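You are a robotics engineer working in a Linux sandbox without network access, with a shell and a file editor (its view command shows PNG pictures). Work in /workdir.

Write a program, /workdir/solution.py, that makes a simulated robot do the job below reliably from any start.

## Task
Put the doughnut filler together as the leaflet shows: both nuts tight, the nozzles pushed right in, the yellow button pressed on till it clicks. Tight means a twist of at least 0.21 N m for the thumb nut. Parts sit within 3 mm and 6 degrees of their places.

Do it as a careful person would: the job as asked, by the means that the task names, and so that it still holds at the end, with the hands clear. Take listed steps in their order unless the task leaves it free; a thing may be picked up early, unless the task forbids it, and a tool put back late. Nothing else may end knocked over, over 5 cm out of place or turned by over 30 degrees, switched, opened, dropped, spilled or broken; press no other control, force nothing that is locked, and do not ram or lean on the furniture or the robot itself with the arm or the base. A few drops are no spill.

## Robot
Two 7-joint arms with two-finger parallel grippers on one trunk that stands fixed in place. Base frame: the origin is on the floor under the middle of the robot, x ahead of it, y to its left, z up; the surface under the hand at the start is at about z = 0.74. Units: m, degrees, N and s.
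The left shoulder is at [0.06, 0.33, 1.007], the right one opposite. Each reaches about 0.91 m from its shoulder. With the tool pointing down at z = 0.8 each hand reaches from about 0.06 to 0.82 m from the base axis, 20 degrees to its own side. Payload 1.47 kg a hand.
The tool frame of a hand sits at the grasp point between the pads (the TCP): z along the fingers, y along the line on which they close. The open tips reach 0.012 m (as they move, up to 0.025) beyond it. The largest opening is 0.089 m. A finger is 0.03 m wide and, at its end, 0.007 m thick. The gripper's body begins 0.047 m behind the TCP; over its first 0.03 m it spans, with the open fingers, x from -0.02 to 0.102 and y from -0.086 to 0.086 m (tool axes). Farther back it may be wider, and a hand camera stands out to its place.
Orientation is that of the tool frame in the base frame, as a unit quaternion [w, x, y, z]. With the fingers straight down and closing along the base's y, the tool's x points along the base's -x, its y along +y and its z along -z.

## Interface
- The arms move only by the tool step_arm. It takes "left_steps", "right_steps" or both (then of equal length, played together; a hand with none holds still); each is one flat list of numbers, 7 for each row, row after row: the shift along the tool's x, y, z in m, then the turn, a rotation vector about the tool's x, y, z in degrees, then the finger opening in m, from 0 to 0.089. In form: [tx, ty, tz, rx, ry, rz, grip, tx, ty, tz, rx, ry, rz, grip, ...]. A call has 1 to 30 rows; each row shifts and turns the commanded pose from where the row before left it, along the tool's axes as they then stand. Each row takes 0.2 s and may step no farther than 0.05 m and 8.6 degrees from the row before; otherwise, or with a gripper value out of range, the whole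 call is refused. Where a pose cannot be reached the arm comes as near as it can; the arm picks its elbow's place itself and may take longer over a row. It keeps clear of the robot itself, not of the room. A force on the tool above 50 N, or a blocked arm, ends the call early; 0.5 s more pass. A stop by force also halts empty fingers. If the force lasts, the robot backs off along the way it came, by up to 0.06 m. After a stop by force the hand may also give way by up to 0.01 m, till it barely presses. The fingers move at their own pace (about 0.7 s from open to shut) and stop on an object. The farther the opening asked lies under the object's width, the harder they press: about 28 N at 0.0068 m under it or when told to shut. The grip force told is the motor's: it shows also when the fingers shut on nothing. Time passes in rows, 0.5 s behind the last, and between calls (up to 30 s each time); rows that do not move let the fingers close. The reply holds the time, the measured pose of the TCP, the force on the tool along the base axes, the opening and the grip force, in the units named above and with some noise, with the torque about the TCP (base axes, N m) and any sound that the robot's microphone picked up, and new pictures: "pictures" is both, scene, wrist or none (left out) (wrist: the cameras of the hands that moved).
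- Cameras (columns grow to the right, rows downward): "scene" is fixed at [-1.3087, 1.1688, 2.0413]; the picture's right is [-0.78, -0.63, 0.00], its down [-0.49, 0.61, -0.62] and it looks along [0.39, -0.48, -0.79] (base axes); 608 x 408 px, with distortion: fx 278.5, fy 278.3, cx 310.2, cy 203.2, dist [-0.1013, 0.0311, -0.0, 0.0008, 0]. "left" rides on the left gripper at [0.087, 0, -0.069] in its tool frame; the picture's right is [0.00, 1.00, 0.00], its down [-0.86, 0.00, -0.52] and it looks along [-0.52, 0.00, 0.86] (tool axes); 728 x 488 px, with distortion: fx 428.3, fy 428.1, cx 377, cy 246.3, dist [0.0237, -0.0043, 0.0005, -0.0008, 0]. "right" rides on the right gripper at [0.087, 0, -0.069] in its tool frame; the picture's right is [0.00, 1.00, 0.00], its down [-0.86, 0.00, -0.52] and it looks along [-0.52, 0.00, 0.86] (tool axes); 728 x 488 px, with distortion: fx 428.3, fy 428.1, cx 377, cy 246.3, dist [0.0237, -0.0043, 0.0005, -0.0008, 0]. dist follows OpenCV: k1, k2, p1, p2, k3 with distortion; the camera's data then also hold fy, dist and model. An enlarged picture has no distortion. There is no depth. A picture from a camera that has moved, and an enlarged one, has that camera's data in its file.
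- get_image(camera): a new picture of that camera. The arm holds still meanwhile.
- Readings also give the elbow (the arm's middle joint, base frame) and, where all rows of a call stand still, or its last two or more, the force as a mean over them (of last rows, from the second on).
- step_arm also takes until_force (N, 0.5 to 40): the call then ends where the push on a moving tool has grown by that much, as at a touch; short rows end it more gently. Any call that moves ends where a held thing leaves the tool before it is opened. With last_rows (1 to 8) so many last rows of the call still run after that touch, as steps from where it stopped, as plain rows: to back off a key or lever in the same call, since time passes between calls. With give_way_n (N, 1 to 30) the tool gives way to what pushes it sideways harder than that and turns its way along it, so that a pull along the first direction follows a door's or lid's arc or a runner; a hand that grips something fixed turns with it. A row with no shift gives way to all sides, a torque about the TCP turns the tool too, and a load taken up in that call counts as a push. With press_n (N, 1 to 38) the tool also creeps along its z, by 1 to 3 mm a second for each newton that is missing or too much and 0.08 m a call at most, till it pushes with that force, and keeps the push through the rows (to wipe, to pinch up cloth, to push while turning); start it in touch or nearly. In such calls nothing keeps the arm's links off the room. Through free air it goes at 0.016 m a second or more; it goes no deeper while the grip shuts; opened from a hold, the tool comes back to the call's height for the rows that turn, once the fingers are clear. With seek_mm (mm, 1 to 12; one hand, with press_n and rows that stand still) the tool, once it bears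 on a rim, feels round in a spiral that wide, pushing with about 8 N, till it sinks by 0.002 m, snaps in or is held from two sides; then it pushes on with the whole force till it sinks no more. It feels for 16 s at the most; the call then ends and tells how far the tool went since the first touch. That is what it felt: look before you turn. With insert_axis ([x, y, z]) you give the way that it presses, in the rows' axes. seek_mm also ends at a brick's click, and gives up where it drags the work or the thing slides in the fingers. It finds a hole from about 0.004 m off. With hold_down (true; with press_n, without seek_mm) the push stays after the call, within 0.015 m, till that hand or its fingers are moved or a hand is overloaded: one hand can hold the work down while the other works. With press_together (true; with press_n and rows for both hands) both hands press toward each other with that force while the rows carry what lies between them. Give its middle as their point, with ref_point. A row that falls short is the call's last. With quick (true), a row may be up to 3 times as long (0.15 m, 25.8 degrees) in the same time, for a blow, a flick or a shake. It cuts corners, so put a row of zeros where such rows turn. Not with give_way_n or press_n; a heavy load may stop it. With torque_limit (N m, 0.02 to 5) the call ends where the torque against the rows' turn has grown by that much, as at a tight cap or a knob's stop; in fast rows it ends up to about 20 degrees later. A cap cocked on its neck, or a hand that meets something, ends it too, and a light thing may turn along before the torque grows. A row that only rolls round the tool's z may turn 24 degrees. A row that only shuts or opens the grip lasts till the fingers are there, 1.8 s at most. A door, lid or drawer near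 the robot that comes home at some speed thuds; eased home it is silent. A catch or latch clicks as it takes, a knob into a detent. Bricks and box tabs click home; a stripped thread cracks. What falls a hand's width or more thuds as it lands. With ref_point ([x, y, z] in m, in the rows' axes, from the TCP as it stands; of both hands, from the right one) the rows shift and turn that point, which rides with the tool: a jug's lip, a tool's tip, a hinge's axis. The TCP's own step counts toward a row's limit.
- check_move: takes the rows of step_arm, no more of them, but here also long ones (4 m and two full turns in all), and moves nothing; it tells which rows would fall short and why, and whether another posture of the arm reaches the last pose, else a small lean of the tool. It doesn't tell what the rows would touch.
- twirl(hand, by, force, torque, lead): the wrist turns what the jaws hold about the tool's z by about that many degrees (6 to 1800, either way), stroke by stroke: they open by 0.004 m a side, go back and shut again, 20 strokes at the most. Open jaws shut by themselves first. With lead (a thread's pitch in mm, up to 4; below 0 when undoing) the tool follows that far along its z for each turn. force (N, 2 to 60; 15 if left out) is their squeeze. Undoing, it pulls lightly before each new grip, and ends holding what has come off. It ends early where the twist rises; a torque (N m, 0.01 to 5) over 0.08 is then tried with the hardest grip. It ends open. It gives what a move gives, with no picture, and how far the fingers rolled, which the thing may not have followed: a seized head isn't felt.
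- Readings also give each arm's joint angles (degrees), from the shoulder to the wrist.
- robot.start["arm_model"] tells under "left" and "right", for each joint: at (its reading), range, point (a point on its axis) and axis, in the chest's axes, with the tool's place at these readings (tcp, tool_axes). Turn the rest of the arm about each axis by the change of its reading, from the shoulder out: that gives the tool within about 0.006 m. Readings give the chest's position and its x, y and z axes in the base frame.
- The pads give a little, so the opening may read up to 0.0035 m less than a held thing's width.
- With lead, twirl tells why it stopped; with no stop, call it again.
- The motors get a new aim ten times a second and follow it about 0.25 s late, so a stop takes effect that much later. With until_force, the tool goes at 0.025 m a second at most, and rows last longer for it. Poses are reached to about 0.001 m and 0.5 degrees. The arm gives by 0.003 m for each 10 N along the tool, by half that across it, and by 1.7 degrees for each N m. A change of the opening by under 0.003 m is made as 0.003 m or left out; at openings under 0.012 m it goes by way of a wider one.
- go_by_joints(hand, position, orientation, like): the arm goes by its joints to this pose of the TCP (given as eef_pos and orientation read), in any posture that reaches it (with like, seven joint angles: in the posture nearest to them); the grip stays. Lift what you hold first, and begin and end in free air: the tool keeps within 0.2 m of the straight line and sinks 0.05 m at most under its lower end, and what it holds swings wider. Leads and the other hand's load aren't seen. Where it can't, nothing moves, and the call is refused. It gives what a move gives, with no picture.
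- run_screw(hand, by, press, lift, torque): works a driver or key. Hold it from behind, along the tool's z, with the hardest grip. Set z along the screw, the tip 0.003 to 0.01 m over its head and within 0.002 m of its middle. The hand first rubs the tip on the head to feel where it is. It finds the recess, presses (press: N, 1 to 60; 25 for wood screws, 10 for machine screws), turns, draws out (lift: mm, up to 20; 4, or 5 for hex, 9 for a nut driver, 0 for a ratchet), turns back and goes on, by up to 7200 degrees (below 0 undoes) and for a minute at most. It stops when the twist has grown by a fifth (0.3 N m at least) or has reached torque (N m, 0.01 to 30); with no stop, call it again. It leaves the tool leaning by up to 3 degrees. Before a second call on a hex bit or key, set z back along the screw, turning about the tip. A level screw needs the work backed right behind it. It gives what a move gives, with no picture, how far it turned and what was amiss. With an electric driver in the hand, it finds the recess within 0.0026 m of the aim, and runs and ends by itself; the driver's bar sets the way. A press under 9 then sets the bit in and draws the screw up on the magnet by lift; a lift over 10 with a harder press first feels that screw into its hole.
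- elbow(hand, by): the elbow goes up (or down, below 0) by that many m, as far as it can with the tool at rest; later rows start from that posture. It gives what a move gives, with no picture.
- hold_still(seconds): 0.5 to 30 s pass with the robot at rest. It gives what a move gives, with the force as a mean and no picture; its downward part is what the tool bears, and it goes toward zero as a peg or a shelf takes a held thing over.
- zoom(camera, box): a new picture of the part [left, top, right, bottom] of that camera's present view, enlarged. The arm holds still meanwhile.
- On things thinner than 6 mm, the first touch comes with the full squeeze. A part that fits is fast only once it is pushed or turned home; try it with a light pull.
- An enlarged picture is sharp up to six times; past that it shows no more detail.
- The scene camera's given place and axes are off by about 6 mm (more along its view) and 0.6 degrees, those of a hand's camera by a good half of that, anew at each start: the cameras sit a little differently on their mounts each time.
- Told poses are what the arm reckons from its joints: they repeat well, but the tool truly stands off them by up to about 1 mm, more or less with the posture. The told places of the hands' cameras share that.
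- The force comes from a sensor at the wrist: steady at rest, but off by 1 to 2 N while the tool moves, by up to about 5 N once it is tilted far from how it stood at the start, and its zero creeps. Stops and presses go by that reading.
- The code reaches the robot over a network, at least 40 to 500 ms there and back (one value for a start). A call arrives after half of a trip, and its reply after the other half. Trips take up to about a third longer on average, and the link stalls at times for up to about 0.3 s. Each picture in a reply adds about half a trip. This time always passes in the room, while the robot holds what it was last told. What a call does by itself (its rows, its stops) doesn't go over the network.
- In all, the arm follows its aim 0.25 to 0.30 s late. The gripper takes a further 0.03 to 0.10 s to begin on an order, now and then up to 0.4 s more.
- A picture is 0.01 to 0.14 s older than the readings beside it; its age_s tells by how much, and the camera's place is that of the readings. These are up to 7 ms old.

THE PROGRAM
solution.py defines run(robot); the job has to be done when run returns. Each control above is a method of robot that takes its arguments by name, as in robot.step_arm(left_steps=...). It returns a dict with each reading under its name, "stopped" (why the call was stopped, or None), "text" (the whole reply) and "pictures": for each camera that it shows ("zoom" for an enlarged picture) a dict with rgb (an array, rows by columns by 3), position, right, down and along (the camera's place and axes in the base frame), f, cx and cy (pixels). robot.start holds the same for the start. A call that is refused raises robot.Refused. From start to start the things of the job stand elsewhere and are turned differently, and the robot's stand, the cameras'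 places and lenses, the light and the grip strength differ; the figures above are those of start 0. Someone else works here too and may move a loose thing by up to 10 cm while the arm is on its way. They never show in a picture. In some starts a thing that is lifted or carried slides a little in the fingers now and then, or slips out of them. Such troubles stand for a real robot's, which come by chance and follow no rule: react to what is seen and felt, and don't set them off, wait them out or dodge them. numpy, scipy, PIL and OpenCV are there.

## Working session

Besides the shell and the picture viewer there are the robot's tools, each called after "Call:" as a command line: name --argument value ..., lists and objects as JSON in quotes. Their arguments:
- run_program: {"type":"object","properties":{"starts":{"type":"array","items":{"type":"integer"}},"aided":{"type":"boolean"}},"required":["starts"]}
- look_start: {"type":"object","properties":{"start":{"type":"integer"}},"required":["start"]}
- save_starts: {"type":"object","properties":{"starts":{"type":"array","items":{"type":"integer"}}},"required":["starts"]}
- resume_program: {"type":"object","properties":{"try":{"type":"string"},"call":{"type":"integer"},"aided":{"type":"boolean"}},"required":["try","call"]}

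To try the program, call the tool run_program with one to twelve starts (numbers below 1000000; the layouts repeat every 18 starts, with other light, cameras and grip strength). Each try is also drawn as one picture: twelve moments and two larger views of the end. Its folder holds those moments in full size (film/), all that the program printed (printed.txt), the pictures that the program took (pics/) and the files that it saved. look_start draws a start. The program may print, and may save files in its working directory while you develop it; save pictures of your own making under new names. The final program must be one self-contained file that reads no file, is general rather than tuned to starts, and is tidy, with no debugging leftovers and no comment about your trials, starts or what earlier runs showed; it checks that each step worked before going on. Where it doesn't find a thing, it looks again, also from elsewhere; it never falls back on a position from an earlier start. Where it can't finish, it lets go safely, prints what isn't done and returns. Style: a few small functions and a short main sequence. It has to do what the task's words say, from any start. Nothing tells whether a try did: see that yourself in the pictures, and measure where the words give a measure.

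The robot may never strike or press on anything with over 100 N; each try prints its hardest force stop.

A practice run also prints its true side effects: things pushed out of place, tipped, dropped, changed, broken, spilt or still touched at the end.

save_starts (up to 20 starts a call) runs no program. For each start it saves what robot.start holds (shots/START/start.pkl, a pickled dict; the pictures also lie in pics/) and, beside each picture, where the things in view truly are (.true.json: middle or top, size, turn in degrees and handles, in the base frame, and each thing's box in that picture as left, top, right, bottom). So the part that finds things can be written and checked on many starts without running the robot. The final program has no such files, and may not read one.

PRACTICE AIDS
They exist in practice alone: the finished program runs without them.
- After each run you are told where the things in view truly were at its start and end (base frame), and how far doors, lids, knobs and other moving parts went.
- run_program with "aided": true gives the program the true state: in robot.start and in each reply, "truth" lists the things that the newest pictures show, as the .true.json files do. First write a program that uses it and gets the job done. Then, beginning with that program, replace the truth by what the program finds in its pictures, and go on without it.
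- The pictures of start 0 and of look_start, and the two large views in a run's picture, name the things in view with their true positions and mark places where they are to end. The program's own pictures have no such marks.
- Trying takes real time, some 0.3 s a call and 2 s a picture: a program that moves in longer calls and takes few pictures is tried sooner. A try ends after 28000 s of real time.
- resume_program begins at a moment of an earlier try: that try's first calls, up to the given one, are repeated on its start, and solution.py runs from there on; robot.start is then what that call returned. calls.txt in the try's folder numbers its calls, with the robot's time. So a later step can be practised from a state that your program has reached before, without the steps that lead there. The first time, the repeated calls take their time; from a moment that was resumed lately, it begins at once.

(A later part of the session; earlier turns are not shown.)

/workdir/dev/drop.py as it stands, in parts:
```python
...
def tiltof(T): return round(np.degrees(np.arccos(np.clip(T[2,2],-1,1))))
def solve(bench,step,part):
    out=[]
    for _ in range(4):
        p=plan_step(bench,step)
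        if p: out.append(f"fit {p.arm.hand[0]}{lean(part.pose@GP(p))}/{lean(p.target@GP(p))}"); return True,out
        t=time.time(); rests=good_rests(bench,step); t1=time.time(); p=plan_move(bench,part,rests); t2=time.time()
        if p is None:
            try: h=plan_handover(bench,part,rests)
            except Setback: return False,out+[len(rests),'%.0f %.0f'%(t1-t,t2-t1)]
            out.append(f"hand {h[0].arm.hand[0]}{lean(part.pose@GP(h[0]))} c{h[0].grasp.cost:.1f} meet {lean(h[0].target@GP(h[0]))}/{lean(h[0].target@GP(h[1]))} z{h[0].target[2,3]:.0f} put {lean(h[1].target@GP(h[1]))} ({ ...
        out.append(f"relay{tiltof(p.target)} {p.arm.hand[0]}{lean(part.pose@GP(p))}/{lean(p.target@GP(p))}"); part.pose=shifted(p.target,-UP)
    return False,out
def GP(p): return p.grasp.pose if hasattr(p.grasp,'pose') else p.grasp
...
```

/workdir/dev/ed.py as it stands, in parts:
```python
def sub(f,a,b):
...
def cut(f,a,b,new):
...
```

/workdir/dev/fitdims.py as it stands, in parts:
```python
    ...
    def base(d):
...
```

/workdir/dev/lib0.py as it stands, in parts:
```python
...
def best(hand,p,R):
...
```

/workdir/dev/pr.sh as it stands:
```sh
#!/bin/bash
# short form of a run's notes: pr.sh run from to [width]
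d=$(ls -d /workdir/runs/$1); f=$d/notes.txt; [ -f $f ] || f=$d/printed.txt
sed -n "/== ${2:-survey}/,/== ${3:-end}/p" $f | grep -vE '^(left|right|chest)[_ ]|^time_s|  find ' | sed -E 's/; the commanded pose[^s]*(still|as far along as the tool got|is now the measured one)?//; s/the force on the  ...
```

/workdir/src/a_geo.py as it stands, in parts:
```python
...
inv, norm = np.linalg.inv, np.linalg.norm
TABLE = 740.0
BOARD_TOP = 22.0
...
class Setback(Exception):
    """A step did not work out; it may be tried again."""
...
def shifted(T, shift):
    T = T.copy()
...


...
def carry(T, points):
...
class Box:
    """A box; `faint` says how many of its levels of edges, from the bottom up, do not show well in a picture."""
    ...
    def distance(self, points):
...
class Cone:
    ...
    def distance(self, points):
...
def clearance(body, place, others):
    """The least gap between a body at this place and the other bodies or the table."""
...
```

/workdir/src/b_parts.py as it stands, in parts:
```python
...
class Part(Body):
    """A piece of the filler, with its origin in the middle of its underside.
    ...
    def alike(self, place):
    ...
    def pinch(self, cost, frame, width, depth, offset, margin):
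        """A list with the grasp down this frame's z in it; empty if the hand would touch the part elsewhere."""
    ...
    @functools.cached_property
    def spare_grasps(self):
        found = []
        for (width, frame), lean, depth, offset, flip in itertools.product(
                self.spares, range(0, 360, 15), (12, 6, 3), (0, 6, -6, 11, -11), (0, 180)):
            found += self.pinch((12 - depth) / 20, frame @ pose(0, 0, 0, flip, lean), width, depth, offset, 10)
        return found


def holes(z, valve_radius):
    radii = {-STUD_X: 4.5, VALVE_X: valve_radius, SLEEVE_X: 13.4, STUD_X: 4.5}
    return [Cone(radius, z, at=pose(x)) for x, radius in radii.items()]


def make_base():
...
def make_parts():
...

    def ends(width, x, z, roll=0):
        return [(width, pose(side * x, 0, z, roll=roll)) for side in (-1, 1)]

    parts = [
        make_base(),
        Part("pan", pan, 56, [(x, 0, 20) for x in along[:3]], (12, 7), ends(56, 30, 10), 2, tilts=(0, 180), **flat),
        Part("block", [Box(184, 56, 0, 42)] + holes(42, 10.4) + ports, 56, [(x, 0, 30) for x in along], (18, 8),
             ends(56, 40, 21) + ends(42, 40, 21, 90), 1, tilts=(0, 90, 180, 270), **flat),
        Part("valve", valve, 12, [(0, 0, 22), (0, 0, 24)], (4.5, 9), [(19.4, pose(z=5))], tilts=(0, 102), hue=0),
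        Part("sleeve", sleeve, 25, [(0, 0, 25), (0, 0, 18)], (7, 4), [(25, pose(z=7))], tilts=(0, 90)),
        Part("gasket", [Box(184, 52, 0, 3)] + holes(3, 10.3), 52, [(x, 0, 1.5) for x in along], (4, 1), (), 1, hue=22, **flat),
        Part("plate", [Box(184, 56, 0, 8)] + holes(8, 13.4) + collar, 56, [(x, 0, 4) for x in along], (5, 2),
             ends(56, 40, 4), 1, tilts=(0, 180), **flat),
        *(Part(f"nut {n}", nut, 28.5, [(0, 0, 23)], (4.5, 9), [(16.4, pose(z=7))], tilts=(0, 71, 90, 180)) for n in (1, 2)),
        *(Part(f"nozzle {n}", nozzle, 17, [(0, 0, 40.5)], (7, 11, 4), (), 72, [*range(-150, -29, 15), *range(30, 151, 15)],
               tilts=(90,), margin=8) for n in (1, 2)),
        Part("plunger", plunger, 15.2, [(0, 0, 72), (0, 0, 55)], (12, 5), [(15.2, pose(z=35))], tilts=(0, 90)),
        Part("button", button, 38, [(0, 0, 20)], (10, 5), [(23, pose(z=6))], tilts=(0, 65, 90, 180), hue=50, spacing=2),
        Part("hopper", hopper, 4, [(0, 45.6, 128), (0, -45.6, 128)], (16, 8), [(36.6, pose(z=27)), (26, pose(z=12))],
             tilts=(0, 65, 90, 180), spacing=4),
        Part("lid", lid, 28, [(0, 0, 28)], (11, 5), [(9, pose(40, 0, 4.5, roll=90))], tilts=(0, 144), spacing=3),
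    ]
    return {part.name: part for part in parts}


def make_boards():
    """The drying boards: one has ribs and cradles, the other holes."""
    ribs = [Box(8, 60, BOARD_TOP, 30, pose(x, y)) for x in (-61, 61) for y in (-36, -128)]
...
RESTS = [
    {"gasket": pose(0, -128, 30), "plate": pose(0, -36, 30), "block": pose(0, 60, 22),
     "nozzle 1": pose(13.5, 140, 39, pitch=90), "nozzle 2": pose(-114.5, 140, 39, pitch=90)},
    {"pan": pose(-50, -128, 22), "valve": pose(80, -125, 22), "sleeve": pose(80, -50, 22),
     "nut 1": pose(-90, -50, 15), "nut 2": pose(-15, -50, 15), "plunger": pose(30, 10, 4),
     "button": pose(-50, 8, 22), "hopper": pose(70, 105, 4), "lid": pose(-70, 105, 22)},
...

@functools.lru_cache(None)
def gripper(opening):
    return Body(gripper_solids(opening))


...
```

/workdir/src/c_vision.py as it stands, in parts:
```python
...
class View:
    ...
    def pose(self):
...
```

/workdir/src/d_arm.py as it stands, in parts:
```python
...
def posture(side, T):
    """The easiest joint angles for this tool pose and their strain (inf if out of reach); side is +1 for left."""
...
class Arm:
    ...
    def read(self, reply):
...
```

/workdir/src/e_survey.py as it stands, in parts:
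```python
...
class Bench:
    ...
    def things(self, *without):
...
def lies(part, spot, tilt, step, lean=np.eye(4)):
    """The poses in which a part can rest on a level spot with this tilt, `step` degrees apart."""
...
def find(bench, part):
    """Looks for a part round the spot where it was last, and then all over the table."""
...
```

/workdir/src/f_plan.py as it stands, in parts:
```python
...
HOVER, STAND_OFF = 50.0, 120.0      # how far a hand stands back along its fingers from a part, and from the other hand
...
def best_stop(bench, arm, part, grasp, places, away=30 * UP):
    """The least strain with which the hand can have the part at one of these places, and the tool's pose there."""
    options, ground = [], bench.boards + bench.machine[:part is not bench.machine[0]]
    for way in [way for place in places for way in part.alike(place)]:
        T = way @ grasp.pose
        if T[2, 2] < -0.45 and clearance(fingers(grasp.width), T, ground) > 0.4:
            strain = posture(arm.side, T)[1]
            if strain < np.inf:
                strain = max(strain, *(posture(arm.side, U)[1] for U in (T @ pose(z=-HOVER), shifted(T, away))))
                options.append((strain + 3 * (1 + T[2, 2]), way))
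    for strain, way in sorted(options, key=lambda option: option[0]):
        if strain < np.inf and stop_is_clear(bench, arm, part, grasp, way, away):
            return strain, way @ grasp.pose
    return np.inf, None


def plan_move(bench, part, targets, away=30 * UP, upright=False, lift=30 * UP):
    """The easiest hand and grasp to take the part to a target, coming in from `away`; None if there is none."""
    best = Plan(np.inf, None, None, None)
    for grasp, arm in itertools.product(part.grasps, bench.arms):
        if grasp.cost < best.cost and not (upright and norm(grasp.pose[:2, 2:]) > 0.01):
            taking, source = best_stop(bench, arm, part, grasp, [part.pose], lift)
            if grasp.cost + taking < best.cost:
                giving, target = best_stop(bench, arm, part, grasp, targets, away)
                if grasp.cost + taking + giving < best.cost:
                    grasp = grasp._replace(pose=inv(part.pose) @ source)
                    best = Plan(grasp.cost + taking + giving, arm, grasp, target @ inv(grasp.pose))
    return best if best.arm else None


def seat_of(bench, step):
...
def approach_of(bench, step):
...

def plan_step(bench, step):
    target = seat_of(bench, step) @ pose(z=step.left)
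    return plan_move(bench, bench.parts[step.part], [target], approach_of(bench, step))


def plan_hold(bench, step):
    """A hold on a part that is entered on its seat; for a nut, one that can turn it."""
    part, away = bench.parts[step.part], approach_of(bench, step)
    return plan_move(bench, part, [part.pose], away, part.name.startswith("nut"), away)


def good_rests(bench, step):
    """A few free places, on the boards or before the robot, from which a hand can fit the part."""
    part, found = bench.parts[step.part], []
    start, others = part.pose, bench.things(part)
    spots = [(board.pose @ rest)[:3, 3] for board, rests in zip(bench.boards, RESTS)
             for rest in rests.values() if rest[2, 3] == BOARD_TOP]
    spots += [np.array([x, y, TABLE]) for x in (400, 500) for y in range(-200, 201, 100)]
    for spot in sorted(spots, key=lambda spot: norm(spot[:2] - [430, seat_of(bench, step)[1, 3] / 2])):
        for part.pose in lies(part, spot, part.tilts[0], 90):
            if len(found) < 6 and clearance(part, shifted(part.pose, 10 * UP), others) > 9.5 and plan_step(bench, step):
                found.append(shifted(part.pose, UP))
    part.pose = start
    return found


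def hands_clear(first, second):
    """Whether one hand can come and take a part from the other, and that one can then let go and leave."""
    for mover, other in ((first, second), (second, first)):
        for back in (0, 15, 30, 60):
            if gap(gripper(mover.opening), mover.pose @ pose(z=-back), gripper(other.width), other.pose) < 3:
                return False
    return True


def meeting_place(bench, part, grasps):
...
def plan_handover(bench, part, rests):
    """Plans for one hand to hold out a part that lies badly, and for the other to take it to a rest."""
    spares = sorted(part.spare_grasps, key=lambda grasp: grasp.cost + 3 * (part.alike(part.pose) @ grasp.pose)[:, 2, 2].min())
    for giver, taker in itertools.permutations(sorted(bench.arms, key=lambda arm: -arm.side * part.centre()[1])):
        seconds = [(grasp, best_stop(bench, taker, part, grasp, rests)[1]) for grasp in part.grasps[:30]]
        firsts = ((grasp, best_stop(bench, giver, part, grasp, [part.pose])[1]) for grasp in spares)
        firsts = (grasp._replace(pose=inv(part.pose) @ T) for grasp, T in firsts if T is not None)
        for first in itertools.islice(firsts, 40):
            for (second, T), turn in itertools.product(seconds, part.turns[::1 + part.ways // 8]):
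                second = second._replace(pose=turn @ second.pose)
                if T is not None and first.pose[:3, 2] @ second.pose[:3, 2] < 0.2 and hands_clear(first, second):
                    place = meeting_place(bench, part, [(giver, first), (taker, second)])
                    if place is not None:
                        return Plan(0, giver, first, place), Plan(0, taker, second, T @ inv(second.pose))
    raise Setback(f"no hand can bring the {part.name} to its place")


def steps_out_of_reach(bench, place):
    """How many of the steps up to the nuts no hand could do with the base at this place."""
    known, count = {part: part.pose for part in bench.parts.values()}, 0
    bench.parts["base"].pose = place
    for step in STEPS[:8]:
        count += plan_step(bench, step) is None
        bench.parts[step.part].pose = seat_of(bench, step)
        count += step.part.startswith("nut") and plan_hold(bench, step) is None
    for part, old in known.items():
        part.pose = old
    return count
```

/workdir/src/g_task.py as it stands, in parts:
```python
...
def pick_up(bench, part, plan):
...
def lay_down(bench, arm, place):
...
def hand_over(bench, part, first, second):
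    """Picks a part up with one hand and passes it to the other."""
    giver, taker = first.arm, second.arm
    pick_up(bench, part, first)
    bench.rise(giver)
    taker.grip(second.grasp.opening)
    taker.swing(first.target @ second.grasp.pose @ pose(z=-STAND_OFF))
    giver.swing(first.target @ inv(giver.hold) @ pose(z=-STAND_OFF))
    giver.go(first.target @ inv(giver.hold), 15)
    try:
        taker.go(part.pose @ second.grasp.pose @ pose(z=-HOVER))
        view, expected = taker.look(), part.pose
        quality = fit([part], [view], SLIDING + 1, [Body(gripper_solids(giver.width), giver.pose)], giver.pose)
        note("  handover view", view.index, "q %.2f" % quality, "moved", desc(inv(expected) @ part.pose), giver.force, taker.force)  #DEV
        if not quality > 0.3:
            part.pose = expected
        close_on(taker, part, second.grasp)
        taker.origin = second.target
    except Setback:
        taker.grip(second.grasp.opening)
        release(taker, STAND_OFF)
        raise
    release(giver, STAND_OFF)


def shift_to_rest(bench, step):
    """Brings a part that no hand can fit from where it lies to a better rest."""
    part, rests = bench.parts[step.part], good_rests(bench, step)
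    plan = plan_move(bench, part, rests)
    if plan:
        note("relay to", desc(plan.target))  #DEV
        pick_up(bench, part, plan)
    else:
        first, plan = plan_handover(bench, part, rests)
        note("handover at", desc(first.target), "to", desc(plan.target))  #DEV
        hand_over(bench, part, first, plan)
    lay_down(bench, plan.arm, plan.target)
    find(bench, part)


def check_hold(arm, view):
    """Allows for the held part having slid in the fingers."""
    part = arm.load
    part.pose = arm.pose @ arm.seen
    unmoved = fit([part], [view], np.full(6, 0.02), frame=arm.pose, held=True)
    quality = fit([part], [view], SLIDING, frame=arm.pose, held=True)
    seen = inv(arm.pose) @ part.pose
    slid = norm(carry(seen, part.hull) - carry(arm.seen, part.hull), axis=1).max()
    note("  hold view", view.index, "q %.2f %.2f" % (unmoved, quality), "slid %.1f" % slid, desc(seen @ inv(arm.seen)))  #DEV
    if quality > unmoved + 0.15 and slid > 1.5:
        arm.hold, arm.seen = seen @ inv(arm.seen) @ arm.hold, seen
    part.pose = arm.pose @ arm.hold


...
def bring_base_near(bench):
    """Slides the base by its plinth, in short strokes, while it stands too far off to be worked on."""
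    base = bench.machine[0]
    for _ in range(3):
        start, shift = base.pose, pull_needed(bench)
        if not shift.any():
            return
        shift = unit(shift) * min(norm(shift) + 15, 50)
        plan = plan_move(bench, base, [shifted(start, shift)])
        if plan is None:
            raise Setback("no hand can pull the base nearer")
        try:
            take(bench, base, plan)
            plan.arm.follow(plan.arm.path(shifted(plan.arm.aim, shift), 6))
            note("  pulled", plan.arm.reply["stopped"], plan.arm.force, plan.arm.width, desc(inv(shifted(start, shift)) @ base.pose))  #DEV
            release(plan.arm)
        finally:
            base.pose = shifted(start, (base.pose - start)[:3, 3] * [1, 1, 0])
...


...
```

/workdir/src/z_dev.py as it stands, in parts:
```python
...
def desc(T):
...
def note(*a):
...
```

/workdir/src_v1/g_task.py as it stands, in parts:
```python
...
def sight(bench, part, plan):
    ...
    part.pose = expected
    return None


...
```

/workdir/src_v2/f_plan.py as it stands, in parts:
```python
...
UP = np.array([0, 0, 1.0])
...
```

Call:
resume_program --try "021_start44" --call 816

```text
start 44: the program ran to its end; ended at 2220 s after 63 calls; force stops 0; side effects: none; picture: runs/023_start44/film.png
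truly, at the start (base frame, m): doughnut filler base middle [0.644, 0.091, 0.804], turned -48.0 degrees; drip pan middle [0.564, -0.162, 0.772], turned -90.0 degrees; pump block middle [0.752, 0.368, 0.783], turned -90.0 degrees; red valve middle [0.567, -0.292, 0.775], turned -90.0 degrees; green sleeve middle [0.642, -0.292, 0.778], turned -90.0 degrees; gasket middle [0.564, 0.368, 0.771], turned -90.0 degrees; head plate middle [0.656, 0.368, 0.782], turned -90.0 degrees; custard hopper middle [0.787, -0.419, 0.781], turned -124.0 degrees; hopper lid middle [0.797, -0.142, 0.78], turned -90.0 degrees; plunger middle [0.702, -0.242, 0.792], turned -90.0 degrees; filling nozzle middle [0.832, 0.438, 0.779], turned 0.0 degrees; filling nozzle middle [0.832, 0.31, 0.779], turned 0.0 degrees; thumb nut middle [0.642, -0.122, 0.77], turned -90.0 degrees; thumb nut middle [0.642, -0.197, 0.77], turned -90.0 degrees; plunger button middle [0.7, -0.162, 0.776], turned -90.0 degrees; drying board middle [0.692, -0.212, 0.751], turned -90.0 degrees
truly, at the end (base frame, m): doughnut filler base middle [0.613, 0.09, 0.804], turned -46.0 degrees; drip pan middle [0.583, 0.063, 0.778], turned -46.0 degrees; pump block middle [0.641, 0.117, 0.821], turned -46.0 degrees; green sleeve middle [0.669, 0.089, 0.842], turned -38.0 degrees; head plate middle [0.641, 0.118, 0.857], turned -46.0 degrees; custard hopper middle [0.617, 0.143, 0.924], turned 44.0 degrees; hopper lid middle [0.617, 0.143, 1.007], turned 46.0 degrees; plunger middle [0.668, 0.09, 0.874], turned -58.0 degrees; filling nozzle middle [0.625, 0.057, 0.812], turned -44.0 degrees; filling nozzle middle [0.581, 0.103, 0.812], turned -44.0 degrees; thumb nut middle [0.695, 0.062, 0.868], turned -91.0 degrees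; plunger button middle [0.668, 0.09, 0.925], turned -75.0 degrees; drying board middle [0.692, 0.368, 0.761], turned -90.0 degrees
```

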